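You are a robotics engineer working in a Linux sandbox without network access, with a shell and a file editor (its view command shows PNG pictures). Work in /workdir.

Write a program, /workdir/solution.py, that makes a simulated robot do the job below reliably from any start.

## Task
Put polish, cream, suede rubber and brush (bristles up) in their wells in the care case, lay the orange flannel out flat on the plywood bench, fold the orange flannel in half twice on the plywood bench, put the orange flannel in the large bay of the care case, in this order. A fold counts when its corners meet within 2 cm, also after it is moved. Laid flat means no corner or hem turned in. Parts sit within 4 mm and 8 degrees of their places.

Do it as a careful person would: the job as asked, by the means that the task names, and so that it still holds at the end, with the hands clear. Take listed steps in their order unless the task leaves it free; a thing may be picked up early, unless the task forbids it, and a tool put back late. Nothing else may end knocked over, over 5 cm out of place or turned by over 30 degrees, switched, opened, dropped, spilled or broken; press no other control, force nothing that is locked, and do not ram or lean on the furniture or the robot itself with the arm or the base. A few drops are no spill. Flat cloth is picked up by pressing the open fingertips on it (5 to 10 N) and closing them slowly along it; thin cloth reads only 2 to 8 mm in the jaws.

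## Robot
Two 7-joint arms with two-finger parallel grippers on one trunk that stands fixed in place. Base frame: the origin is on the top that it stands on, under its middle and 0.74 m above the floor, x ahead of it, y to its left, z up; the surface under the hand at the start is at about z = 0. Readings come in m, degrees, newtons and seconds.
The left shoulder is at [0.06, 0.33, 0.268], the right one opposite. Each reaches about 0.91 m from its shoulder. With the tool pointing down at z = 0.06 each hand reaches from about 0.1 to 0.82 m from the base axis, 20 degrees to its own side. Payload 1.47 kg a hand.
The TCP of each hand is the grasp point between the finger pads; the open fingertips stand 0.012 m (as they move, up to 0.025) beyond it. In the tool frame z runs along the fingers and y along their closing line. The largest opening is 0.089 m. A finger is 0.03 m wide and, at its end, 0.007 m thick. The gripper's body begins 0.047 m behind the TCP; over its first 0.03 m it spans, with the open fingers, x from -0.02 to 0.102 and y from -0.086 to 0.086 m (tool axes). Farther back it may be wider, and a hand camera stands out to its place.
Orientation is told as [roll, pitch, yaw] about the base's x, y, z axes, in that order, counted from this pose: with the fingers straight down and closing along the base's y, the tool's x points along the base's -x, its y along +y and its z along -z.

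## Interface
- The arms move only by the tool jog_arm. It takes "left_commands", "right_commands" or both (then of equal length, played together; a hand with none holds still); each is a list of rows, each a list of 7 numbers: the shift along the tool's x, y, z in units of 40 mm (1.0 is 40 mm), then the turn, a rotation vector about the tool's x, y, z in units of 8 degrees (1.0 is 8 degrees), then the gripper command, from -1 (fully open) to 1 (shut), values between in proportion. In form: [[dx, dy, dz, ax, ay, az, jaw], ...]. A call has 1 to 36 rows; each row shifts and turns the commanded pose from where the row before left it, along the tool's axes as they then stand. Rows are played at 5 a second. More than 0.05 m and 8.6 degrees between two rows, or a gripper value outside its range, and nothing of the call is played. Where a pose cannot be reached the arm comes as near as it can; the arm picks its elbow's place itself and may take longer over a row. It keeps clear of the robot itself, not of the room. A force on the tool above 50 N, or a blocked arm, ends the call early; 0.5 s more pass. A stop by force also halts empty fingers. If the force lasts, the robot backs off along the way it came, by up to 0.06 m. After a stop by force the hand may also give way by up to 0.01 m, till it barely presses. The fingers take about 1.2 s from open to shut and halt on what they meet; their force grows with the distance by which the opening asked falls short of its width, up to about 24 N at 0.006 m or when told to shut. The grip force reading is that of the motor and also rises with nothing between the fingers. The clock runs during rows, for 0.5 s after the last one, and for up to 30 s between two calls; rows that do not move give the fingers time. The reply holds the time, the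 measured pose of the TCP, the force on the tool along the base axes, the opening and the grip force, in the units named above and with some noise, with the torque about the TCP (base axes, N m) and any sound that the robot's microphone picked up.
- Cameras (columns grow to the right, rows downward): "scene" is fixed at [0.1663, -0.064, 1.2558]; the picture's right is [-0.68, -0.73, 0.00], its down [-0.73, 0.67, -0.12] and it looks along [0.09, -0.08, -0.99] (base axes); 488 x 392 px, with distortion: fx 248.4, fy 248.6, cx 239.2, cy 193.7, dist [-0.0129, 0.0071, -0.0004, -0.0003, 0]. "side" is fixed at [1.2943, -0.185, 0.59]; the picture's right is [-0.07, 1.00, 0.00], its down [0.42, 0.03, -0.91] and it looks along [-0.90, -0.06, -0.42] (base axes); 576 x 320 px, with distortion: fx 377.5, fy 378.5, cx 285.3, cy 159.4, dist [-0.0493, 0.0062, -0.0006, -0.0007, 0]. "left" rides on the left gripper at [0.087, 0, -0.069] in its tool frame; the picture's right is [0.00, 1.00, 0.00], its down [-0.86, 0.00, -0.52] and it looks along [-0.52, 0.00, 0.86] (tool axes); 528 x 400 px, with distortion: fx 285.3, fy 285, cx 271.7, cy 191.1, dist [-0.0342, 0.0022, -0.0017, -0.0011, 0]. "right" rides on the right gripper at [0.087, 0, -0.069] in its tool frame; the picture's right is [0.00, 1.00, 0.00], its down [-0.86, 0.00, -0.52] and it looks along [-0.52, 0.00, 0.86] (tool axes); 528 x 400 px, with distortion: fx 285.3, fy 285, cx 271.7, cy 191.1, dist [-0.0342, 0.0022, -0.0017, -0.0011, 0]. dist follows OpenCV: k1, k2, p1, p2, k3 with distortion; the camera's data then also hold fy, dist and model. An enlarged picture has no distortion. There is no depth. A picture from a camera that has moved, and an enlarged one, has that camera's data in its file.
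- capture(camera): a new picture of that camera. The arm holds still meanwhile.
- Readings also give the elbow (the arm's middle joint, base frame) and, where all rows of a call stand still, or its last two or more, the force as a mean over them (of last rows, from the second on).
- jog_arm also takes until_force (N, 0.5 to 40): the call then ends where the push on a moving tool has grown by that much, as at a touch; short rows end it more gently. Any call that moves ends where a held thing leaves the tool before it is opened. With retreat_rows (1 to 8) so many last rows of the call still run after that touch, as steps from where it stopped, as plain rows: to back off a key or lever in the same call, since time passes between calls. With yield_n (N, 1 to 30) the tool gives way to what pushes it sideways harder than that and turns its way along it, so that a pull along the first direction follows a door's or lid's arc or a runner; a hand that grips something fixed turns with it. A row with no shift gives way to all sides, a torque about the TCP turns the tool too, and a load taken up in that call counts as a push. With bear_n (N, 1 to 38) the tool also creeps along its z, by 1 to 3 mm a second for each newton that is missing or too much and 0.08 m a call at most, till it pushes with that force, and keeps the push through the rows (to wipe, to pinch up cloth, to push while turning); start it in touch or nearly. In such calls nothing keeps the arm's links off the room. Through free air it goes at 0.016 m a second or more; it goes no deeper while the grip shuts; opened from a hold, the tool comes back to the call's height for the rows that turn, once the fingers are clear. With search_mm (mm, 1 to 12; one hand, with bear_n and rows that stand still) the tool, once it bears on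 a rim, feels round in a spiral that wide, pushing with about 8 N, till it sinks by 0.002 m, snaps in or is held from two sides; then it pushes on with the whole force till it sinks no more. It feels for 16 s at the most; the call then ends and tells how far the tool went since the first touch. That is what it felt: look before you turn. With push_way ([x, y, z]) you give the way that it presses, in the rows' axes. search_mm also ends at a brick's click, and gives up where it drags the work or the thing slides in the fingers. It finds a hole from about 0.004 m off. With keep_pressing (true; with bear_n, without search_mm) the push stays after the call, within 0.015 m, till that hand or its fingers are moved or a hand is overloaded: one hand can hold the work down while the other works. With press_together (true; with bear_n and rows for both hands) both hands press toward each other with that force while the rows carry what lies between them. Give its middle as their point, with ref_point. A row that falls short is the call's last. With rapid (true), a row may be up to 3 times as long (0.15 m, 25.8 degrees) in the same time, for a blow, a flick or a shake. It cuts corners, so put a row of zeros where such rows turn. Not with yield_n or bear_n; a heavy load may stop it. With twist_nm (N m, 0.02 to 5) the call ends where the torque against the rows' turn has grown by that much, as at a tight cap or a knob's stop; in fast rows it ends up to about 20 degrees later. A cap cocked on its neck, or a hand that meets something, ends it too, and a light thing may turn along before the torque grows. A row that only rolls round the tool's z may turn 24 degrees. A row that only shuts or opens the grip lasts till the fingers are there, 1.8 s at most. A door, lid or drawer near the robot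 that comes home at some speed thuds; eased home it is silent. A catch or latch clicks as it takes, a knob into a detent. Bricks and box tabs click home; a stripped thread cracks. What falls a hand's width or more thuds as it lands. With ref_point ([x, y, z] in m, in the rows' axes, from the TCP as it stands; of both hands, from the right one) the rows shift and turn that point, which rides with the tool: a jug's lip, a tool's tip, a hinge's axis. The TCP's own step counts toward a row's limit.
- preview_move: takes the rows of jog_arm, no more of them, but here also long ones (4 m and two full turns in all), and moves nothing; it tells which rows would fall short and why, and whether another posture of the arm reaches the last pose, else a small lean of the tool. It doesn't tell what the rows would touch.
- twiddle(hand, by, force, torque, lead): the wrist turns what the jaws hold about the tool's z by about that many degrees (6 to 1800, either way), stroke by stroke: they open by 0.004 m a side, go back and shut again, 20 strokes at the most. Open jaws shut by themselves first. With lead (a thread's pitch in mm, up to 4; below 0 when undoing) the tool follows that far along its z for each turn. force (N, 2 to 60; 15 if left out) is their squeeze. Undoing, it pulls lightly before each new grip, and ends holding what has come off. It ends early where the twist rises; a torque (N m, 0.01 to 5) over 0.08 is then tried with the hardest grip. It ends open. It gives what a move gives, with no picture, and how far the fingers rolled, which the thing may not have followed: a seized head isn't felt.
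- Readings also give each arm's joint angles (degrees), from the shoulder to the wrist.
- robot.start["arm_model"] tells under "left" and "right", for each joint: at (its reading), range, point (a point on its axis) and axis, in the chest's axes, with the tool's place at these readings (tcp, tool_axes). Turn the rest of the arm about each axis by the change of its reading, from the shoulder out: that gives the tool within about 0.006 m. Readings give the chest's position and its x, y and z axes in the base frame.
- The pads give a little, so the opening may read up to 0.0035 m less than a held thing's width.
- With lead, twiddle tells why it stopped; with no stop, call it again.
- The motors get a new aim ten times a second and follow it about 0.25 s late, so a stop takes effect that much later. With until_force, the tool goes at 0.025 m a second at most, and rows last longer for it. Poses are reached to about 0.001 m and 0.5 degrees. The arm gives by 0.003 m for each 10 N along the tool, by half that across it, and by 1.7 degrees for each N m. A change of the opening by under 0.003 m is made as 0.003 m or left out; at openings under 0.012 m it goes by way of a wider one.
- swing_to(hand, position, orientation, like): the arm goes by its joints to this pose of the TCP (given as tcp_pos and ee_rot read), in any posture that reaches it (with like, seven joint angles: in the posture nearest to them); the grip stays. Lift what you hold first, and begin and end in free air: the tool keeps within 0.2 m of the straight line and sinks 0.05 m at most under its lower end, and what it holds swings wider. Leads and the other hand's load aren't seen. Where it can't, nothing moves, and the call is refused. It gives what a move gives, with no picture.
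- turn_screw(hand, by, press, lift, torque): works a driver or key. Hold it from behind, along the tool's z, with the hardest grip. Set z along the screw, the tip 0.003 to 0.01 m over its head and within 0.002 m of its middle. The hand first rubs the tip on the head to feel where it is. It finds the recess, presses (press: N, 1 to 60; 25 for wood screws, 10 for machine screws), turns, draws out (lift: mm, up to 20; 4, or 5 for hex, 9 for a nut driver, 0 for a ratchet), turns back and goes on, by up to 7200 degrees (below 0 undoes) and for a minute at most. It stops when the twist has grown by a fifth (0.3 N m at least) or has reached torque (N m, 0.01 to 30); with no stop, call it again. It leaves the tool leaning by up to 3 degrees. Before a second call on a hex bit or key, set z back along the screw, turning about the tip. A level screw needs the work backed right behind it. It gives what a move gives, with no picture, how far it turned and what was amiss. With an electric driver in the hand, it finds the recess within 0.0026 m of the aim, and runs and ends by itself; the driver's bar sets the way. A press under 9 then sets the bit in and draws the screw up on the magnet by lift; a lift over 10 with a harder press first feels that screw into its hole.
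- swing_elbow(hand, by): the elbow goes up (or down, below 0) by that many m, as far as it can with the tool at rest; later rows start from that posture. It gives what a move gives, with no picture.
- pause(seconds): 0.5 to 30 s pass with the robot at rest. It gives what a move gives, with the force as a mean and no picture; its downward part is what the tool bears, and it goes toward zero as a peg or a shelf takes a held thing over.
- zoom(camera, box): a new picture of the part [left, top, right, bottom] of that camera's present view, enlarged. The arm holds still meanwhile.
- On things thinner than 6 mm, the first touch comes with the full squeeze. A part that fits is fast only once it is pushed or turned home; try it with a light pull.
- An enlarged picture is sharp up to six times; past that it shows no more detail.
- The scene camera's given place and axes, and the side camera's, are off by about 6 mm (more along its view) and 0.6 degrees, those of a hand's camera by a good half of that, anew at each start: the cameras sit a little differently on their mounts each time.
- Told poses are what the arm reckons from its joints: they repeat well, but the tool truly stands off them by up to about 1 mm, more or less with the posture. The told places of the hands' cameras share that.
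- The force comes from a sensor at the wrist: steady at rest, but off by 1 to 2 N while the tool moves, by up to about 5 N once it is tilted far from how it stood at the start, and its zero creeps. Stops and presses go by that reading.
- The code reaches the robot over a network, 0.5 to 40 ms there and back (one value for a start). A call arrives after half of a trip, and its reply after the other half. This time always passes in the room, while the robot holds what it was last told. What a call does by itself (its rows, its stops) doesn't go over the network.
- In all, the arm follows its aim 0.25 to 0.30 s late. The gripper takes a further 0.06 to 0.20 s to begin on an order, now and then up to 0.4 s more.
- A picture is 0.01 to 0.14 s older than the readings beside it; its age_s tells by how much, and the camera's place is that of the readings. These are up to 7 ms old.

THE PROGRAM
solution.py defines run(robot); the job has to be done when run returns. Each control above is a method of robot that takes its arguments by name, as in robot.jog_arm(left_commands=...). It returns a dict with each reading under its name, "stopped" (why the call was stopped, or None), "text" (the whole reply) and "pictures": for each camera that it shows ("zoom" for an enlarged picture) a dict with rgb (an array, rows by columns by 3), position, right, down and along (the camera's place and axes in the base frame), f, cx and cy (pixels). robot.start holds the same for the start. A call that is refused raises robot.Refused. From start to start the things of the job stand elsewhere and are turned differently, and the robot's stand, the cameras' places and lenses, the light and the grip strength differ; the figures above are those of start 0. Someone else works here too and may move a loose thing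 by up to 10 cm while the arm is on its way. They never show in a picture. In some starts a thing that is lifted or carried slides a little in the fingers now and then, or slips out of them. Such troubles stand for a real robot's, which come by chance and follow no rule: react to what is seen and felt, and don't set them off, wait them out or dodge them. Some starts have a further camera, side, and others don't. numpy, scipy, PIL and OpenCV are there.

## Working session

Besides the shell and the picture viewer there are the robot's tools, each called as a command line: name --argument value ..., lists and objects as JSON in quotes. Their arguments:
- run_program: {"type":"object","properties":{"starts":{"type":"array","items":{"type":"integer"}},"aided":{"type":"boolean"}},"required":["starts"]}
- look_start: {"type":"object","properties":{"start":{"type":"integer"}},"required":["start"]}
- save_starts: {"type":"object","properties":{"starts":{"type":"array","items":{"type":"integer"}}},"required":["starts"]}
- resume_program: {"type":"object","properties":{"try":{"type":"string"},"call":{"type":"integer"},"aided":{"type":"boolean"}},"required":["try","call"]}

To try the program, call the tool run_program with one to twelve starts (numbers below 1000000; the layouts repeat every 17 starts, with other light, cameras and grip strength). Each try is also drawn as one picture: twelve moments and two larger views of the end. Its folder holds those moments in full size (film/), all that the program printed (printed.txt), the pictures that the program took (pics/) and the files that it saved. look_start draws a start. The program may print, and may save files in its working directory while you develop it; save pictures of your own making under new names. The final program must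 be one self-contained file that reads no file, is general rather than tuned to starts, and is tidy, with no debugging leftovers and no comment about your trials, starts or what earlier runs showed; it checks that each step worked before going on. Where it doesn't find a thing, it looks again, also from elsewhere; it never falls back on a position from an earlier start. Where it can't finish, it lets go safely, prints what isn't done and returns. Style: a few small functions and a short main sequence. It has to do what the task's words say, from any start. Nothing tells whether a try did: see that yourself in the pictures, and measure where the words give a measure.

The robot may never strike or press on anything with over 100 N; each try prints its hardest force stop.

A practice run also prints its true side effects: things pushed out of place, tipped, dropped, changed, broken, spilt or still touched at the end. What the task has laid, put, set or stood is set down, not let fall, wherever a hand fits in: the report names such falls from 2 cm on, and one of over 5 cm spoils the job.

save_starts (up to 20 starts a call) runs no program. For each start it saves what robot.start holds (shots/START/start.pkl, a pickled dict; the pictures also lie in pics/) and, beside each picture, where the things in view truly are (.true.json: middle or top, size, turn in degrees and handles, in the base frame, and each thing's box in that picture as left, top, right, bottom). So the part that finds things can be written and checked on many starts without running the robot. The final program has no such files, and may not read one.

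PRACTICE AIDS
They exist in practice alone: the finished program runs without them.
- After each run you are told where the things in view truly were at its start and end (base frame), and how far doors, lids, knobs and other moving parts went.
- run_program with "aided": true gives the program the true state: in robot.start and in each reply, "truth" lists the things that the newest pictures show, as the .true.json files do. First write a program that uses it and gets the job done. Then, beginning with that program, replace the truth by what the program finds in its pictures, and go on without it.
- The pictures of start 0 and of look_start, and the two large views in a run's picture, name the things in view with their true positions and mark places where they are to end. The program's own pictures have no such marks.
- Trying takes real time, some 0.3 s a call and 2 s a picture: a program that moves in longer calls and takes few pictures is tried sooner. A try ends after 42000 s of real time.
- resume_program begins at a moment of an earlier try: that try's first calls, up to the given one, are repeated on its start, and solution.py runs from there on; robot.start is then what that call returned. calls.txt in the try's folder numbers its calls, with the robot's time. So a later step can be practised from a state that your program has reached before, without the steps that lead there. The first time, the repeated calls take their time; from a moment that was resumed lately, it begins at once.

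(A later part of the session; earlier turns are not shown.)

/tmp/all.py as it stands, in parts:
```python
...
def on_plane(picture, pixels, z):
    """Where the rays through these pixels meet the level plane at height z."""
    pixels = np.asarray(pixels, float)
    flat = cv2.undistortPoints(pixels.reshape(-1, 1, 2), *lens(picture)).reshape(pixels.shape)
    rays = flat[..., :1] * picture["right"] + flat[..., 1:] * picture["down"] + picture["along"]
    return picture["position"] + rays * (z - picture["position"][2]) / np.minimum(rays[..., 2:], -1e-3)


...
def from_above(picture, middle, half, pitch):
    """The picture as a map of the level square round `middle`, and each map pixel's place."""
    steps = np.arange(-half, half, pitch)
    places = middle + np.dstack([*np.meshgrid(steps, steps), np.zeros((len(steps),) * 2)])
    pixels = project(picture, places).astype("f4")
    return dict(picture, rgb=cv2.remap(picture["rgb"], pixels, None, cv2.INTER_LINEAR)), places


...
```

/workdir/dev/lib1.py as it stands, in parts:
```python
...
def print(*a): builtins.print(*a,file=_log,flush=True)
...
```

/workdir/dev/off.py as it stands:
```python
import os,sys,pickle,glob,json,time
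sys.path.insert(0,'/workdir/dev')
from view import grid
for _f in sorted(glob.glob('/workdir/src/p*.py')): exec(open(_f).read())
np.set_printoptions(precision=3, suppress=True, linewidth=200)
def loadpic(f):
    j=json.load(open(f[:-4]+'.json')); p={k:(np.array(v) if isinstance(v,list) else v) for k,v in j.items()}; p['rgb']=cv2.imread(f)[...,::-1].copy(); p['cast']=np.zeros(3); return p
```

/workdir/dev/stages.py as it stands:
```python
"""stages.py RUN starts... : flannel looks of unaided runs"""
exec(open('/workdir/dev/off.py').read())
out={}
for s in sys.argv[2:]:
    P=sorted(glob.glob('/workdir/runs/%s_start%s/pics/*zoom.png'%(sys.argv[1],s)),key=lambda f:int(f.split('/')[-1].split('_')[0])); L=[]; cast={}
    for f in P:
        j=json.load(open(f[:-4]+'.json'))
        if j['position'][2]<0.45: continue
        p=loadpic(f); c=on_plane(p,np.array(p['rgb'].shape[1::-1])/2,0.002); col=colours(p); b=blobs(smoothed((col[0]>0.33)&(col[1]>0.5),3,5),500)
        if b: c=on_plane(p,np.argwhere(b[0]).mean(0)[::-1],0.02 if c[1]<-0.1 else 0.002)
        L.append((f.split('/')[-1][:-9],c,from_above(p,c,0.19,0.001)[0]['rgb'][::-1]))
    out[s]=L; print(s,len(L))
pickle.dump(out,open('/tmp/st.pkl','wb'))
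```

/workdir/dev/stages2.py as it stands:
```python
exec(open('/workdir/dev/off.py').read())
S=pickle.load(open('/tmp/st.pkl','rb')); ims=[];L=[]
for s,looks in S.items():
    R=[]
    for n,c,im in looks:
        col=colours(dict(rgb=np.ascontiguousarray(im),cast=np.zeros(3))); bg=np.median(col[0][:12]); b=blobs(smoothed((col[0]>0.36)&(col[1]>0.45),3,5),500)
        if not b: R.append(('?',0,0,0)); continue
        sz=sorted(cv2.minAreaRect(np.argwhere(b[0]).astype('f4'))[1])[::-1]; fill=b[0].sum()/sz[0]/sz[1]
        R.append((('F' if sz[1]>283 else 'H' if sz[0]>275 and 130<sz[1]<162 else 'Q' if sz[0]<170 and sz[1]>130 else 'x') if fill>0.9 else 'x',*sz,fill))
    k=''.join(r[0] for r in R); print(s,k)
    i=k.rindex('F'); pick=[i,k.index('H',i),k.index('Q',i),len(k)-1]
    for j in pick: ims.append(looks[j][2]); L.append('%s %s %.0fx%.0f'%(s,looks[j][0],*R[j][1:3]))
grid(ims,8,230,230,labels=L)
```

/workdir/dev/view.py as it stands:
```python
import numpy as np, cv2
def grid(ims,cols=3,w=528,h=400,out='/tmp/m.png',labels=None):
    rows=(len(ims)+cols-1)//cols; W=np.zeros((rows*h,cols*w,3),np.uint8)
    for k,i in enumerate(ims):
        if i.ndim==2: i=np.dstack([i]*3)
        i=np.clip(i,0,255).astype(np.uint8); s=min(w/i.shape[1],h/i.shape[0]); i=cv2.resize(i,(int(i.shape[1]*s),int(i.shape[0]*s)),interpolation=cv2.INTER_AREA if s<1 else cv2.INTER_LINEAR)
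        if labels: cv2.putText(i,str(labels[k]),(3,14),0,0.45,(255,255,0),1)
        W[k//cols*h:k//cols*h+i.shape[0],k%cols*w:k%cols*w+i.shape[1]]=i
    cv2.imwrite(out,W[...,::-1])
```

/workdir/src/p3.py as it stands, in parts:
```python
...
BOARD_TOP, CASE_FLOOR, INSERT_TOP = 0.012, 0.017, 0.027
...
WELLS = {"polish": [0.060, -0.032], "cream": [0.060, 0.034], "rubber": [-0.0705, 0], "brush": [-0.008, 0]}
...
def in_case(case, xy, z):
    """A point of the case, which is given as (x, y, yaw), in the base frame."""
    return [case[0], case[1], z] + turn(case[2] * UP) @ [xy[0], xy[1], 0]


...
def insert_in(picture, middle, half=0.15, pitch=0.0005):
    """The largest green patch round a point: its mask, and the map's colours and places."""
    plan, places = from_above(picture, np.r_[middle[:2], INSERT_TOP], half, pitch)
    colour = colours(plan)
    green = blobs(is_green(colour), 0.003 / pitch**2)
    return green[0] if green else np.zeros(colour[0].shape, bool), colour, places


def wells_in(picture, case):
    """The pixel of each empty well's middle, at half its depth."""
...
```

run_program --starts '[124,125,126,127,128,129,130,131,132,133,134,135]' --aided false

```text
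start 124: the program ran to its end; ended at 1390 s after 770 calls; force stops 0; side effects: none; picture: runs/101_start124/film.png
truly, at the start (base frame, m): red polish tin middle [0.222, -0.315, 0.025], turned 90.0 degrees; blue cream jar middle [0.188, -0.003, 0.033], turned -89.0 degrees; shoe brush middle [0.222, -0.195, 0.028], turned 90.0 degrees; grey suede rubber middle [0.152, -0.08, 0.02], turned -146.0 degrees; orange flannel middle [0.249, 0.14, 0.021], its own corners [[0.339, 0.163, 0.001], [0.253, 0.209, 0.002], [0.144, 0.153, 0.001], [0.285, 0.056, 0.004]], 27% lying open; plywood bench top [0.152, -0.21, 0.0], turned 90.0 degrees; large bay of the care case top [0.392, -0.232, 0.017], turned 90.0 degrees; wooden care case middle [0.392, -0.16, 0.027], turned 90.0 degrees; care kit board middle [0.337, -0.16, 0.006], turned 90.0 degrees
truly, at the end (base frame, m): red polish tin middle [0.451, -0.092, 0.03], turned 91.0 degrees; blue cream jar middle [0.453, -0.028, 0.038], turned -103.0 degrees; shoe brush middle [0.384, -0.061, 0.033], turned 90.0 degrees; grey suede rubber middle [0.321, -0.061, 0.029], turned -90.0 degrees; orange flannel middle [0.396, -0.231, 0.021], its own corners [[0.463, -0.158, 0.026], [0.466, -0.168, 0.027], [0.464, -0.161, 0.018], [0.466, -0.163, 0.019]], 27% lying open; plywood bench top [0.152, -0.21, 0.0], turned 90.0 degrees; large bay of the care case top [0.392, -0.233, 0.017], turned 90.0 degrees; far heel margin middle [0.108, 0.673, 0.186], turned to 74.5 degrees (shut 0.0, open 80.0)
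truly, parts that move: far heel margin turns from 0 (shut) to 80 (open) degrees: 74.5 at the start, 74.5 to 74.5 on the way, 74.5 at the end

start 125: the program ran to its end; ended at 71 s after 59 calls; force stops 0; side effects: none; picture: runs/101_start125/film.png
truly, at the start (base frame, m): red polish tin middle [0.222, -0.315, 0.025], turned 90.0 degrees; blue cream jar middle [0.138, 0.018, 0.021], turned 156.0 degrees; shoe brush middle [0.222, -0.195, 0.028], turned 90.0 degrees; grey suede rubber middle [0.138, -0.055, 0.016], turned -90.0 degrees; orange flannel middle [0.274, 0.186, 0.016], its own corners [[0.365, 0.192, 0.001], [0.273, 0.252, 0.002], [0.18, 0.205, 0.01], [0.352, 0.089, 0.003]], 30% lying open; plywood bench top [0.152, -0.21, 0.0], turned 90.0 degrees; large bay of the care case top [0.392, -0.232, 0.017], turned 90.0 degrees; wooden care case middle [0.392, -0.16, 0.027], turned 90.0 degrees; care kit board middle [0.337, -0.16, 0.006], turned 90.0 degrees
truly, at the end (base frame, m): red polish tin middle [0.222, -0.315, 0.025], turned 90.0 degrees; blue cream jar middle [0.138, 0.018, 0.021], turned 156.0 degrees; shoe brush middle [0.222, -0.195, 0.028], turned 90.0 degrees; grey suede rubber middle [0.138, -0.055, 0.016], turned -90.0 degrees; orange flannel middle [0.274, 0.186, 0.016], its own corners [[0.365, 0.192, 0.001], [0.273, 0.252, 0.002], [0.18, 0.205, 0.01], [0.352, 0.089, 0.003]], 30% lying open; plywood bench top [0.152, -0.21, 0.0], turned 90.0 degrees; large bay of the care case top [0.392, -0.232, 0.017], turned 90.0 degrees; near heel margin middle [0.166, 0.673, 0.186], turned to 77.1 degrees (shut 0.0, open 80.0); near waist margin middle [0.17, 0.726, 0.186], turned to 75.9 degrees (shut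 0.0, open 80.0); far heel margin middle [0.108, 0.673, 0.186], turned to 74.5 degrees (shut 0.0, open 80.0); near ball margin middle [0.176, 0.779, 0.187], turned to 77.9 degrees (shut 0.0, open 80.0); far waist margin middle [0.104, 0.726, 0.186], turned to 74.1 degrees (shut 0.0, open 80.0); far ball margin middle [0.1, 0.779, 0.186], turned to 76.6 degrees (shut 0.0, open 80.0)
truly, parts that move: near heel margin turns from 0 (shut) to 80 (open) degrees: 77.1 at the start, 77.1 to 77.1 on the way, 77.1 at the end; near waist margin turns from 0 (shut) to 80 (open) degrees: 75.9 at the start, 75.9 to 75.9 on the way, 75.9 at the end; far heel margin turns from 0 (shut) to 80 (open) degrees: 74.5 at the start, 74.5 to 74.5 on the way, 74.5 at the end; near ball margin turns from 0 (shut) to 80 (open) degrees: 77.9 at the start, 77.9 to 77.9 on the way, 77.9 at the end; far waist margin turns from 0 (shut) to 80 (open) degrees: 74.1 at the start, 74.1 to 74.1 on the way, 74.1 at the end; far ball margin turns from 0 (shut) to 80 (open) degrees: 76.6 at the start, 76.6 to 76.6 on the way, 76.6 at the end
Not finished: the empty wells were not found. The later steps are not done either.

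start 126: the program ran to its end; ended at 815 s after 525 calls; force stops 0; side effects: none; picture: runs/101_start126/film.png
truly, at the start (base frame, m): red polish tin middle [0.272, -0.365, 0.025], turned 90.0 degrees; blue cream jar middle [0.171, -0.126, 0.02], turned -86.0 degrees; shoe brush middle [0.272, -0.245, 0.028], turned 90.0 degrees; grey suede rubber middle [0.237, 0.026, 0.012], turned 2.0 degrees; orange flannel middle [0.413, 0.148, 0.016], its own corners [[0.505, 0.155, 0.012], [0.412, 0.21, 0.001], [0.284, 0.132, 0.005], [0.447, 0.062, 0.001]], 31% lying open; large bay of the care case top [0.442, -0.282, 0.017], turned 90.0 degrees; wooden care case middle [0.442, -0.21, 0.027], turned 90.0 degrees; care kit board middle [0.387, -0.21, 0.006], turned 90.0 degrees
truly, at the end (base frame, m): red polish tin middle [0.503, -0.142, 0.03], turned 87.0 degrees; blue cream jar middle [0.502, -0.077, 0.038], turned -80.0 degrees; shoe brush middle [0.434, -0.111, 0.033], turned 90.0 degrees; grey suede rubber middle [0.372, -0.11, 0.029], turned -90.0 degrees; orange flannel middle [0.447, -0.286, 0.021], its own corners [[0.512, -0.212, 0.026], [0.514, -0.21, 0.021], [0.515, -0.217, 0.019], [0.517, -0.22, 0.018]], 26% lying open; plywood bench top [0.202, -0.26, 0.0], turned 90.0 degrees; large bay of the care case top [0.442, -0.283, 0.017], turned 90.0 degrees; near heel margin middle [0.216, 0.623, 0.186], turned to 77.1 degrees (shut 0.0, open 80.0); far heel margin middle [0.158, 0.623, 0.186], turned to 74.5 degrees (shut 0.0, open 80.0)
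truly, parts that move: near heel margin turns from 0 (shut) to 80 (open) degrees: 77.1 at the start, 77.1 to 77.1 on the way, 77.1 at the end; far heel margin turns from 0 (shut) to 80 (open) degrees: 74.5 at the start, 74.5 to 74.5 on the way, 74.5 at the end; near waist margin turns from 0 (shut) to 80 (open) degrees: 75.9 at the start, 75.9 to 75.9 on the way, 75.9 at the end

start 127: the program ran to its end; ended at 803 s after 462 calls; force stops 0; side effects: none; picture: runs/101_start127/film.png
truly, at the start (base frame, m): red polish tin middle [0.222, -0.315, 0.025], turned 90.0 degrees; blue cream jar middle [0.194, -0.041, 0.033], turned 144.0 degrees; shoe brush middle [0.222, -0.195, 0.028], turned 90.0 degrees; grey suede rubber middle [0.158, -0.124, 0.021], turned -170.0 degrees; orange flannel middle [0.305, 0.166, 0.017], its own corners [[0.391, 0.169, 0.007], [0.304, 0.236, 0.002], [0.202, 0.164, 0.006], [0.347, 0.075, 0.005]], 29% lying open; plywood bench top [0.152, -0.21, 0.0], turned 90.0 degrees; large bay of the care case top [0.392, -0.232, 0.017], turned 90.0 degrees; wooden care case middle [0.392, -0.16, 0.027], turned 90.0 degrees; care kit board middle [0.337, -0.16, 0.006], turned 90.0 degrees
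truly, at the end (base frame, m): red polish tin middle [0.452, -0.092, 0.03], turned 117.0 degrees; blue cream jar middle [0.452, -0.027, 0.038], turned 145.0 degrees; shoe brush middle [0.384, -0.06, 0.033], turned 90.0 degrees; grey suede rubber middle [0.321, -0.061, 0.029], turned -90.0 degrees; orange flannel middle [0.393, -0.233, 0.021], its own corners [[0.457, -0.158, 0.024], [0.459, -0.172, 0.03], [0.463, -0.16, 0.018], [0.464, -0.161, 0.02]], 27% lying open; plywood bench top [0.152, -0.21, 0.0], turned 90.0 degrees; large bay of the care case top [0.392, -0.232, 0.017], turned 90.0 degrees; far heel margin middle [0.108, 0.673, 0.186], turned to 74.5 degrees (shut 0.0, open 80.0)
truly, parts that move: near waist margin turns from 0 (shut) to 80 (open) degrees: 75.9 at the start, 75.9 to 75.9 on the way, 75.9 at the end; far heel margin turns from 0 (shut) to 80 (open) degrees: 74.5 at the start, 74.5 to 74.5 on the way, 74.5 at the end; near ball margin turns from 0 (shut) to 80 (open) degrees: 77.9 at the start, 77.9 to 77.9 on the way, 77.9 at the end

start 128: the program ran to its end; ended at 1546 s after 794 calls; force stops 0; side effects: none; picture: runs/101_start128/film.png
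truly, at the start (base frame, m): red polish tin middle [0.222, -0.315, 0.025], turned 90.0 degrees; blue cream jar middle [0.204, 0.063, 0.021], turned -48.0 degrees; shoe brush middle [0.222, -0.195, 0.028], turned 90.0 degrees; grey suede rubber middle [0.292, 0.062, 0.012], turned -39.0 degrees; orange flannel middle [0.336, 0.217, 0.018], its own corners [[0.413, 0.255, 0.001], [0.307, 0.289, 0.002], [0.235, 0.183, 0.003], [0.436, 0.149, 0.004]], 30% lying open; plywood bench top [0.152, -0.21, 0.0], turned 90.0 degrees; large bay of the care case top [0.392, -0.232, 0.017], turned 90.0 degrees; wooden care case middle [0.392, -0.16, 0.027], turned 90.0 degrees; care kit board middle [0.337, -0.16, 0.006], turned 90.0 degrees
truly, at the end (base frame, m): red polish tin middle [0.452, -0.092, 0.03], turned 102.0 degrees; blue cream jar middle [0.451, -0.027, 0.038], turned -53.0 degrees; shoe brush middle [0.384, -0.06, 0.033], turned 90.0 degrees; grey suede rubber middle [0.322, -0.061, 0.029], turned -90.0 degrees; orange flannel middle [0.395, -0.235, 0.022], its own corners [[0.464, -0.17, 0.019], [0.464, -0.16, 0.023], [0.461, -0.163, 0.024], [0.466, -0.172, 0.018]], 27% lying open; plywood bench top [0.152, -0.21, 0.0], turned 90.0 degrees; large bay of the care case top [0.392, -0.233, 0.017], turned 90.0 degrees; near heel margin middle [0.166, 0.673, 0.186], turned to 77.1 degrees (shut 0.0, open 80.0); far heel margin middle [0.108, 0.673, 0.186], turned to 74.5 degrees (shut 0.0, open 80.0); far waist margin middle [0.104, 0.726, 0.186], turned to 74.1 degrees (shut 0.0, open 80.0)
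truly, parts that move: near heel margin turns from 0 (shut) to 80 (open) degrees: 77.1 at the start, 77.1 to 77.1 on the way, 77.1 at the end; far heel margin turns from 0 (shut) to 80 (open) degrees: 74.5 at the start, 74.5 to 74.5 on the way, 74.5 at the end; far waist margin turns from 0 (shut) to 80 (open) degrees: 74.1 at the start, 74.1 to 74.1 on the way, 74.1 at the end; far ball margin turns from 0 (shut) to 80 (open) degrees: 76.6 at the start, 76.6 to 76.6 on the way, 76.6 at the end

start 129: the program ran to its end; ended at 814 s after 473 calls; force stops 0; side effects: none; picture: runs/101_start129/film.png
truly, at the start (base frame, m): red polish tin middle [0.222, -0.315, 0.025], turned 90.0 degrees; blue cream jar middle [0.209, 0.079, 0.02], turned -178.0 degrees; shoe brush middle [0.222, -0.195, 0.028], turned 90.0 degrees; grey suede rubber middle [0.153, -0.123, 0.02], turned -165.0 degrees; orange flannel middle [0.304, 0.206, 0.018], its own corners [[0.373, 0.253, 0.001], [0.268, 0.269, 0.002], [0.21, 0.138, 0.001], [0.411, 0.174, 0.004]], 32% lying open; plywood bench top [0.152, -0.21, 0.0], turned 90.0 degrees; large bay of the care case top [0.392, -0.233, 0.017], turned 90.0 degrees; wooden care case middle [0.392, -0.16, 0.027], turned 90.0 degrees; care kit board middle [0.337, -0.16, 0.006], turned 90.0 degrees
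truly, at the end (base frame, m): red polish tin middle [0.453, -0.092, 0.03], turned 106.0 degrees; blue cream jar middle [0.453, -0.027, 0.038], turned -146.0 degrees; shoe brush middle [0.385, -0.06, 0.033], turned 90.0 degrees; grey suede rubber middle [0.322, -0.06, 0.029], turned -90.0 degrees; orange flannel middle [0.395, -0.231, 0.021], its own corners [[0.47, -0.165, 0.02], [0.466, -0.163, 0.022], [0.466, -0.164, 0.024], [0.469, -0.168, 0.018]], 27% lying open; plywood bench top [0.152, -0.21, 0.0], turned 90.0 degrees; large bay of the care case top [0.392, -0.232, 0.017], turned 90.0 degrees; near heel margin middle [0.166, 0.673, 0.186], turned to 77.1 degrees (shut 0.0, open 80.0); far heel margin middle [0.108, 0.673, 0.186], turned to 74.5 degrees (shut 0.0, open 80.0)
truly, parts that move: near heel margin turns from 0 (shut) to 80 (open) degrees: 77.1 at the start, 77.1 to 77.1 on the way, 77.1 at the end; far heel margin turns from 0 (shut) to 80 (open) degrees: 74.5 at the start, 74.5 to 74.5 on the way, 74.5 at the end

start 130: the program ran to its end; ended at 829 s after 454 calls; force stops 0; side effects: none; picture: runs/101_start130/film.png
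truly, at the start (base frame, m): red polish tin middle [0.222, -0.315, 0.025], turned 90.0 degrees; blue cream jar middle [0.13, -0.108, 0.021], turned -84.0 degrees; shoe brush middle [0.222, -0.195, 0.028], turned 90.0 degrees; grey suede rubber middle [0.125, -0.019, 0.012], turned 5.0 degrees; orange flannel middle [0.381, 0.199, 0.017], its own corners [[0.472, 0.214, 0.001], [0.364, 0.272, 0.002], [0.271, 0.184, 0.001], [0.473, 0.125, 0.003]], 32% lying open; plywood bench top [0.152, -0.21, 0.0], turned 90.0 degrees; large bay of the care case top [0.392, -0.232, 0.017], turned 90.0 degrees; wooden care case middle [0.392, -0.16, 0.027], turned 90.0 degrees; care kit board middle [0.337, -0.16, 0.006], turned 90.0 degrees
truly, at the end (base frame, m): red polish tin middle [0.453, -0.094, 0.03], turned 111.0 degrees; blue cream jar middle [0.452, -0.029, 0.038], turned -67.0 degrees; shoe brush middle [0.384, -0.062, 0.033], turned 90.0 degrees; grey suede rubber middle [0.322, -0.062, 0.029], turned 89.0 degrees; orange flannel middle [0.392, -0.234, 0.021], its own corners [[0.463, -0.167, 0.02], [0.461, -0.169, 0.018], [0.465, -0.166, 0.023], [0.466, -0.166, 0.021]], 26% lying open; plywood bench top [0.152, -0.21, 0.0], turned 90.0 degrees; large bay of the care case top [0.39, -0.234, 0.017], turned 89.0 degrees; near waist margin middle [0.17, 0.726, 0.186], turned to 75.9 degrees (shut 0.0, open 80.0); near ball margin middle [0.176, 0.779, 0.187], turned to 77.9 degrees (shut 0.0, open 80.0); far waist margin middle [0.104, 0.726, 0.186], turned to 74.1 degrees (shut 0.0, open 80.0)
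truly, parts that move: near heel margin turns from 0 (shut) to 80 (open) degrees: 77.1 at the start, 77.1 to 77.1 on the way, 77.1 at the end; near waist margin turns from 0 (shut) to 80 (open) degrees: 75.9 at the start, 75.9 to 75.9 on the way, 75.9 at the end; near ball margin turns from 0 (shut) to 80 (open) degrees: 77.9 at the start, 77.9 to 77.9 on the way, 77.9 at the end; far waist margin turns from 0 (shut) to 80 (open) degrees: 74.1 at the start, 74.1 to 74.1 on the way, 74.1 at the end

start 131: the program ran to its end; ended at 1162 s after 611 calls; force stops 0; side effects: none; picture: runs/101_start131/film.png
truly, at the start (base frame, m): red polish tin middle [0.222, -0.315, 0.025], turned 90.0 degrees; blue cream jar middle [0.147, -0.031, 0.026], turned 64.0 degrees; shoe brush middle [0.199, -0.164, 0.028], turned 166.0 degrees; grey suede rubber middle [0.141, 0.04, 0.012], turned 168.0 degrees; orange flannel middle [0.282, 0.147, 0.019], its own corners [[0.37, 0.157, 0.001], [0.267, 0.213, 0.002], [0.181, 0.149, 0.003], [0.359, 0.062, 0.004]], 29% lying open; plywood bench top [0.152, -0.21, 0.0], turned 90.0 degrees; large bay of the care case top [0.392, -0.232, 0.017], turned 90.0 degrees; wooden care case middle [0.392, -0.16, 0.027], turned 90.0 degrees; care kit board middle [0.337, -0.16, 0.006], turned 90.0 degrees
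truly, at the end (base frame, m): red polish tin middle [0.452, -0.094, 0.03], turned 109.0 degrees; blue cream jar middle [0.451, -0.028, 0.038], turned 57.0 degrees; shoe brush middle [0.384, -0.061, 0.033], turned 90.0 degrees; grey suede rubber middle [0.321, -0.063, 0.029], turned 90.0 degrees; orange flannel middle [0.396, -0.235, 0.022], its own corners [[0.468, -0.161, 0.018], [0.466, -0.169, 0.023], [0.47, -0.172, 0.018], [0.471, -0.174, 0.019]], 26% lying open; plywood bench top [0.152, -0.21, 0.0], turned 90.0 degrees; large bay of the care case top [0.392, -0.235, 0.017], turned 90.0 degrees; near heel margin middle [0.166, 0.673, 0.186], turned to 77.1 degrees (shut 0.0, open 80.0); near waist margin middle [0.17, 0.726, 0.186], turned to 75.9 degrees (shut 0.0, open 80.0); far heel margin middle [0.108, 0.673, 0.186], turned to 74.5 degrees (shut 0.0, open 80.0); near ball margin middle [0.176, 0.779, 0.187], turned to 77.9 degrees (shut 0.0, open 80.0); far waist margin middle [0.104, 0.726, 0.186], turned to 74.1 degrees (shut 0.0, open 80.0); far ball margin middle [0.1, 0.779, 0.186], turned to 76.6 degrees (shut 0.0, open 80.0)
truly, parts that move: near heel margin turns from 0 (shut) to 80 (open) degrees: 77.1 at the start, 77.1 to 77.1 on the way, 77.1 at the end; near waist margin turns from 0 (shut) to 80 (open) degrees: 75.9 at the start, 75.9 to 75.9 on the way, 75.9 at the end; far heel margin turns from 0 (shut) to 80 (open) degrees: 74.5 at the start, 74.5 to 74.5 on the way, 74.5 at the end; near ball margin turns from 0 (shut) to 80 (open) degrees: 77.9 at the start, 77.9 to 77.9 on the way, 77.9 at the end; far waist margin turns from 0 (shut) to 80 (open) degrees: 74.1 at the start, 74.1 to 74.1 on the way, 74.1 at the end; far ball margin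 turns from 0 (shut) to 80 (open) degrees: 76.6 at the start, 76.6 to 76.6 on the way, 76.6 at the end

start 132: the program ran to its end; ended at 721 s after 429 calls; force stops 0; side effects: none; picture: runs/101_start132/film.png
truly, at the start (base frame, m): red polish tin middle [0.222, -0.315, 0.025], turned 90.0 degrees; blue cream jar middle [0.169, 0.05, 0.021], turned 166.0 degrees; shoe brush middle [0.152, -0.149, 0.026], turned 6.0 degrees; grey suede rubber middle [0.183, -0.081, 0.024], turned -15.0 degrees; orange flannel middle [0.259, 0.144, 0.019], its own corners [[0.339, 0.167, 0.001], [0.255, 0.222, 0.002], [0.184, 0.15, 0.048], [0.342, 0.073, 0.005]], 24% lying open; plywood bench top [0.152, -0.21, 0.0], turned 90.0 degrees; large bay of the care case top [0.392, -0.232, 0.017], turned 90.0 degrees; wooden care case middle [0.392, -0.16, 0.027], turned 90.0 degrees; care kit board middle [0.337, -0.16, 0.006], turned 90.0 degrees
truly, at the end (base frame, m): red polish tin middle [0.452, -0.092, 0.03], turned 104.0 degrees; blue cream jar middle [0.451, -0.025, 0.038], turned 169.0 degrees; shoe brush middle [0.385, -0.061, 0.033], turned 90.0 degrees; grey suede rubber middle [0.322, -0.059, 0.029], turned -89.0 degrees; orange flannel middle [0.397, -0.229, 0.021], its own corners [[0.463, -0.16, 0.023], [0.464, -0.158, 0.022], [0.467, -0.159, 0.02], [0.468, -0.159, 0.018]], 27% lying open; plywood bench top [0.152, -0.21, 0.0], turned 90.0 degrees; large bay of the care case top [0.392, -0.233, 0.017], turned 90.0 degrees

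start 133: the program ran to its end; ended at 707 s after 424 calls; force stops 0; side effects: none; picture: runs/101_start133/film.png
truly, at the start (base frame, m): red polish tin middle [0.222, -0.315, 0.025], turned 90.0 degrees; blue cream jar middle [0.195, -0.019, 0.033], turned 33.0 degrees; shoe brush middle [0.218, -0.147, 0.028], turned -133.0 degrees; grey suede rubber middle [0.24, 0.075, 0.012], turned 168.0 degrees; orange flannel middle [0.263, 0.203, 0.019], its own corners [[0.348, 0.229, 0.006], [0.242, 0.277, 0.002], [0.155, 0.143, 0.001], [0.361, 0.15, 0.003]], 30% lying open; plywood bench top [0.152, -0.21, 0.0], turned 90.0 degrees; large bay of the care case top [0.392, -0.232, 0.017], turned 90.0 degrees; wooden care case middle [0.392, -0.16, 0.027], turned 90.0 degrees; care kit board middle [0.337, -0.16, 0.006], turned 90.0 degrees
truly, at the end (base frame, m): red polish tin middle [0.453, -0.091, 0.03], turned 104.0 degrees; blue cream jar middle [0.452, -0.026, 0.038], turned 34.0 degrees; shoe brush middle [0.384, -0.06, 0.033], turned -90.0 degrees; grey suede rubber middle [0.322, -0.061, 0.029], turned 90.0 degrees; orange flannel middle [0.397, -0.231, 0.021], its own corners [[0.464, -0.158, 0.022], [0.469, -0.162, 0.021], [0.466, -0.16, 0.018], [0.465, -0.166, 0.03]], 26% lying open; plywood bench top [0.152, -0.21, 0.0], turned 90.0 degrees; large bay of the care case top [0.392, -0.232, 0.017], turned 90.0 degrees

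start 134: the program ran to its end; ended at 720 s after 422 calls; force stops 0; side effects: none; picture: runs/101_start134/film.png
truly, at the start (base frame, m): red polish tin middle [0.222, -0.315, 0.025], turned 90.0 degrees; blue cream jar middle [0.176, 0.072, 0.021], turned 153.0 degrees; shoe brush middle [0.222, -0.195, 0.028], turned 90.0 degrees; grey suede rubber middle [0.158, -0.056, 0.021], turned -136.0 degrees; orange flannel middle [0.287, 0.219, 0.02], its own corners [[0.368, 0.234, 0.005], [0.283, 0.296, 0.002], [0.268, 0.214, 0.044], [0.347, 0.147, 0.004]], 22% lying open; plywood bench top [0.152, -0.21, 0.0], turned 90.0 degrees; large bay of the care case top [0.392, -0.232, 0.017], turned 90.0 degrees; wooden care case middle [0.392, -0.16, 0.027], turned 90.0 degrees; care kit board middle [0.337, -0.16, 0.006], turned 90.0 degrees
truly, at the end (base frame, m): red polish tin middle [0.452, -0.094, 0.03], turned 109.0 degrees; blue cream jar middle [0.452, -0.027, 0.038], turned 147.0 degrees; shoe brush middle [0.386, -0.059, 0.033], turned 90.0 degrees; grey suede rubber middle [0.322, -0.06, 0.029], turned -89.0 degrees; orange flannel middle [0.395, -0.232, 0.021], its own corners [[0.461, -0.162, 0.026], [0.461, -0.16, 0.022], [0.467, -0.163, 0.021], [0.469, -0.165, 0.018]], 27% lying open; plywood bench top [0.152, -0.21, 0.0], turned 90.0 degrees; large bay of the care case top [0.392, -0.233, 0.017], turned 90.0 degrees; near heel margin middle [0.166, 0.673, 0.186], turned to 77.1 degrees (shut 0.0, open 80.0); near waist margin middle [0.17, 0.726, 0.186], turned to 75.9 degrees (shut 0.0, open 80.0); far heel margin middle [0.108, 0.673, 0.186], turned to 74.5 degrees (shut 0.0, open 80.0); near ball margin middle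 [0.176, 0.779, 0.187], turned to 77.9 degrees (shut 0.0, open 80.0); far waist margin middle [0.104, 0.726, 0.186], turned to 74.1 degrees (shut 0.0, open 80.0); far ball margin middle [0.1, 0.779, 0.186], turned to 76.6 degrees (shut 0.0, open 80.0)
truly, parts that move: near heel margin turns from 0 (shut) to 80 (open) degrees: 77.1 at the start, 77.1 to 77.1 on the way, 77.1 at the end; near waist margin turns from 0 (shut) to 80 (open) degrees: 75.9 at the start, 75.9 to 75.9 on the way, 75.9 at the end; far heel margin turns from 0 (shut) to 80 (open) degrees: 74.5 at the start, 74.5 to 74.5 on the way, 74.5 at the end; near ball margin turns from 0 (shut) to 80 (open) degrees: 77.9 at the start, 77.9 to 77.9 on the way, 77.9 at the end; far waist margin turns from 0 (shut) to 80 (open) degrees: 74.1 at the start, 74.1 to 74.1 on the way, 74.1 at the end; far ball margin turns from 0 (shut) to 80 (open) degrees: 76.6 at the start, 76.6 to 76.6 on the way, 76.6 at the end

start 135: the program ran to its end; ended at 922 s after 534 calls; force stops 0; side effects: none; picture: runs/101_start135/film.png
truly, at the start (base frame, m): red polish tin middle [0.272, -0.315, 0.025], turned 90.0 degrees; blue cream jar middle [0.192, -0.046, 0.021], turned 63.0 degrees; shoe brush middle [0.214, -0.169, 0.028], turned 13.0 degrees; grey suede rubber middle [0.33, 0.073, 0.012], turned 91.0 degrees; orange flannel middle [0.306, 0.239, 0.021], its own corners [[0.382, 0.26, 0.001], [0.273, 0.29, 0.002], [0.244, 0.266, 0.025], [0.394, 0.145, 0.003]], 23% lying open; plywood bench top [0.202, -0.21, 0.0], turned 90.0 degrees; large bay of the care case top [0.442, -0.232, 0.017], turned 90.0 degrees; wooden care case middle [0.442, -0.16, 0.027], turned 90.0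 degrees; care kit board middle [0.387, -0.16, 0.006], turned 90.0 degrees
truly, at the end (base frame, m): red polish tin middle [0.503, -0.092, 0.03], turned 100.0 degrees; blue cream jar middle [0.501, -0.028, 0.038], turned 78.0 degrees; shoe brush middle [0.435, -0.059, 0.033], turned 90.0 degrees; grey suede rubber middle [0.372, -0.061, 0.029], turned 90.0 degrees; orange flannel middle [0.443, -0.234, 0.021], its own corners [[0.516, -0.169, 0.02], [0.516, -0.162, 0.026], [0.515, -0.164, 0.028], [0.516, -0.172, 0.018]], 27% lying open; plywood bench top [0.202, -0.21, 0.0], turned 90.0 degrees; large bay of the care case top [0.442, -0.233, 0.017], turned 90.0 degrees; near waist margin middle [0.22, 0.726, 0.186], turned to 75.9 degrees (shut 0.0, open 80.0)
truly, parts that move: near waist margin turns from 0 (shut) to 80 (open) degrees: 75.9 at the start, 75.9 to 75.9 on the way, 75.9 at the end
```

```bash
cd /workdir && python - <<'P'
exec(open('/workdir/dev/off.py').read())
Z=sorted(glob.glob('/workdir/runs/101_start125/pics/*zoom.png')); case=np.array([0.392,-0.06,0]); ims=[];L=[]
for z in Z:
    p=loadpic(z); g,col,pl=insert_in(p,case); w=wells_in(p,case); plan=from_above(p,np.r_[case[:2],INSERT_TOP],0.15,0.0005)[0]['rgb'].copy()
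    fl=ndimage.binary_fill_holes(g)&(col[0]>0.03); plan[g^ndimage.binary_erosion(g,iterations=2)]=[0,255,0]; plan[fl^ndimage.binary_erosion(fl,iterations=2)]=[255,0,255]
    ims.append(plan[100:500,50:550]); L.append('%s %d'%(z[-12:-9],len(w))); print(z[-12:],p['position'],np.median(col[:,g],1),{k:((on_plane(p,v,0.022)-in_case(case,WELLS[k],0.022))[:2]*1000).round(1).tolist() for k,v in w.items()})
grid(ims,6,310,250,labels=L,out='/tmp/m1.png')
P
python dev/stages.py 101 124 126 127 128 129 130 131 132 133 134 135 >/dev/null; python dev/stages2.py
```

```text
006_zoom.png [ 0.437 -0.059  0.289] [-0.276 -0.07   4.356] {'cream': [-1.5, -6.4]}
008_zoom.png [ 0.443 -0.065  0.288] [-0.274 -0.069  4.4  ] {'cream': [0.8, -6.8]}
009_zoom.png [ 0.443 -0.065  0.289] [-0.274 -0.07   4.395] {'polish': [0.6, -6.2], 'cream': [0.7, -6.8]}
014_zoom.png [ 0.335 -0.07   0.289] [-0.279 -0.066  4.464] {'polish': [-0.5, -6.5], 'cream': [-0.1, -6.9], 'rubber': [0.8, -6.6]}
016_zoom.png [ 0.39  -0.064  0.289] [-0.291 -0.064  4.448] {'rubber': [1.2, -6.2]}
018_zoom.png [ 0.352 -0.066  0.288] [-0.283 -0.066  4.379] {'cream': [0.3, -7.0], 'rubber': [1.1, -6.7]}
028_zoom.png [ 0.334 -0.045  0.288] [-0.293 -0.063  4.335] {'rubber': [4.7, 5.4]}
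030_zoom.png [ 0.352 -0.052  0.288] [-0.288 -0.063  4.388] {'rubber': [4.6, 5.0]}
033_zoom.png [ 0.392 -0.051  0.289] [-0.278 -0.065  4.391] {'polish': [3.8, 5.4], 'cream': [4.0, 4.9], 'rubber': [4.7, 5.4]}
035_zoom.png [ 0.302 -0.049  0.269] [-0.285 -0.065  4.326] {'cream': [1.1, -6.5], 'rubber': [2.3, -6.0]}
040_zoom.png [ 0.393 -0.051  0.228] [-0.282 -0.065  4.363] {'polish': [6.3, 0.7], 'cream': [6.6, 0.0], 'rubber': [7.6, 0.5]}
042_zoom.png [ 0.461 -0.076  0.269] [-0.291 -0.064  4.4  ] {'rubber': [0.7, 6.2]}
045_zoom.png [ 0.393 -0.052  0.288] [-0.279 -0.064  4.32 ] {'polish': [-0.3, 6.6], 'cream': [-0.1, 6.3], 'rubber': [0.6, 6.7]}
047_zoom.png [ 0.299 -0.049  0.269] [-0.281 -0.065  4.394] {'rubber': [2.2, -6.3]}
052_zoom.png [ 0.39  -0.053  0.229] [-0.288 -0.064  4.449] {'rubber': [7.7, 0.2]}
054_zoom.png [ 0.457 -0.075  0.268] [-0.294 -0.064  4.319] {'rubber': [0.5, 6.6]}
057_zoom.png [ 0.389 -0.052  0.288] [-0.279 -0.064  4.325] {'polish': [-0.3, 7.0], 'cream': [-0.2, 6.4], 'rubber': [0.7, 6.8]}
059_zoom.png [ 0.298 -0.047  0.269] [-0.277 -0.064  4.48 ] {'polish': [0.9, -5.9], 'cream': [1.4, -6.6], 'rubber': [2.6, -6.0]}
064_zoom.png [ 0.389 -0.051  0.228] [-0.28  -0.065  4.388] {'polish': [6.1, 0.9], 'cream': [6.3, 0.2], 'rubber': [7.5, 0.7]}
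066_zoom.png [ 0.456 -0.075  0.268] [-0.282 -0.065  4.314] {'cream': [-0.8, 5.9], 'rubber': [0.3, 6.4]}
069_zoom.png [ 0.388 -0.052  0.288] [-0.281 -0.065  4.269] {'polish': [-0.3, 6.5], 'cream': [-0.1, 6.1], 'rubber': [0.7, 6.4]}
124 xxxxxxxxxxxxxxxxxxxxxxxxxFHHQQQQ
126 xxxxxxxxxFHHQQQQ
127 xxxxxxxxxxFHHHQQQQ
128 xxxxxxxxxxxxxxxFHHQxxxxxxxxxxxxxFHHQQQQ
129 xxxxxxxxxxFHHQQQQ
130 xxxxxxxxxxxxFHHQQQQ
131 xxxxxxxxxxxxxxxxxxxxFHHQQQQ
132 xxxxxxxxxFHHQQQQ
133 xxxxxxxxxFHHQQQQ
134 xxxxxxxxxFHHQQQQ
135 xxxxxxxxxxxxxFHHQQQQ
```

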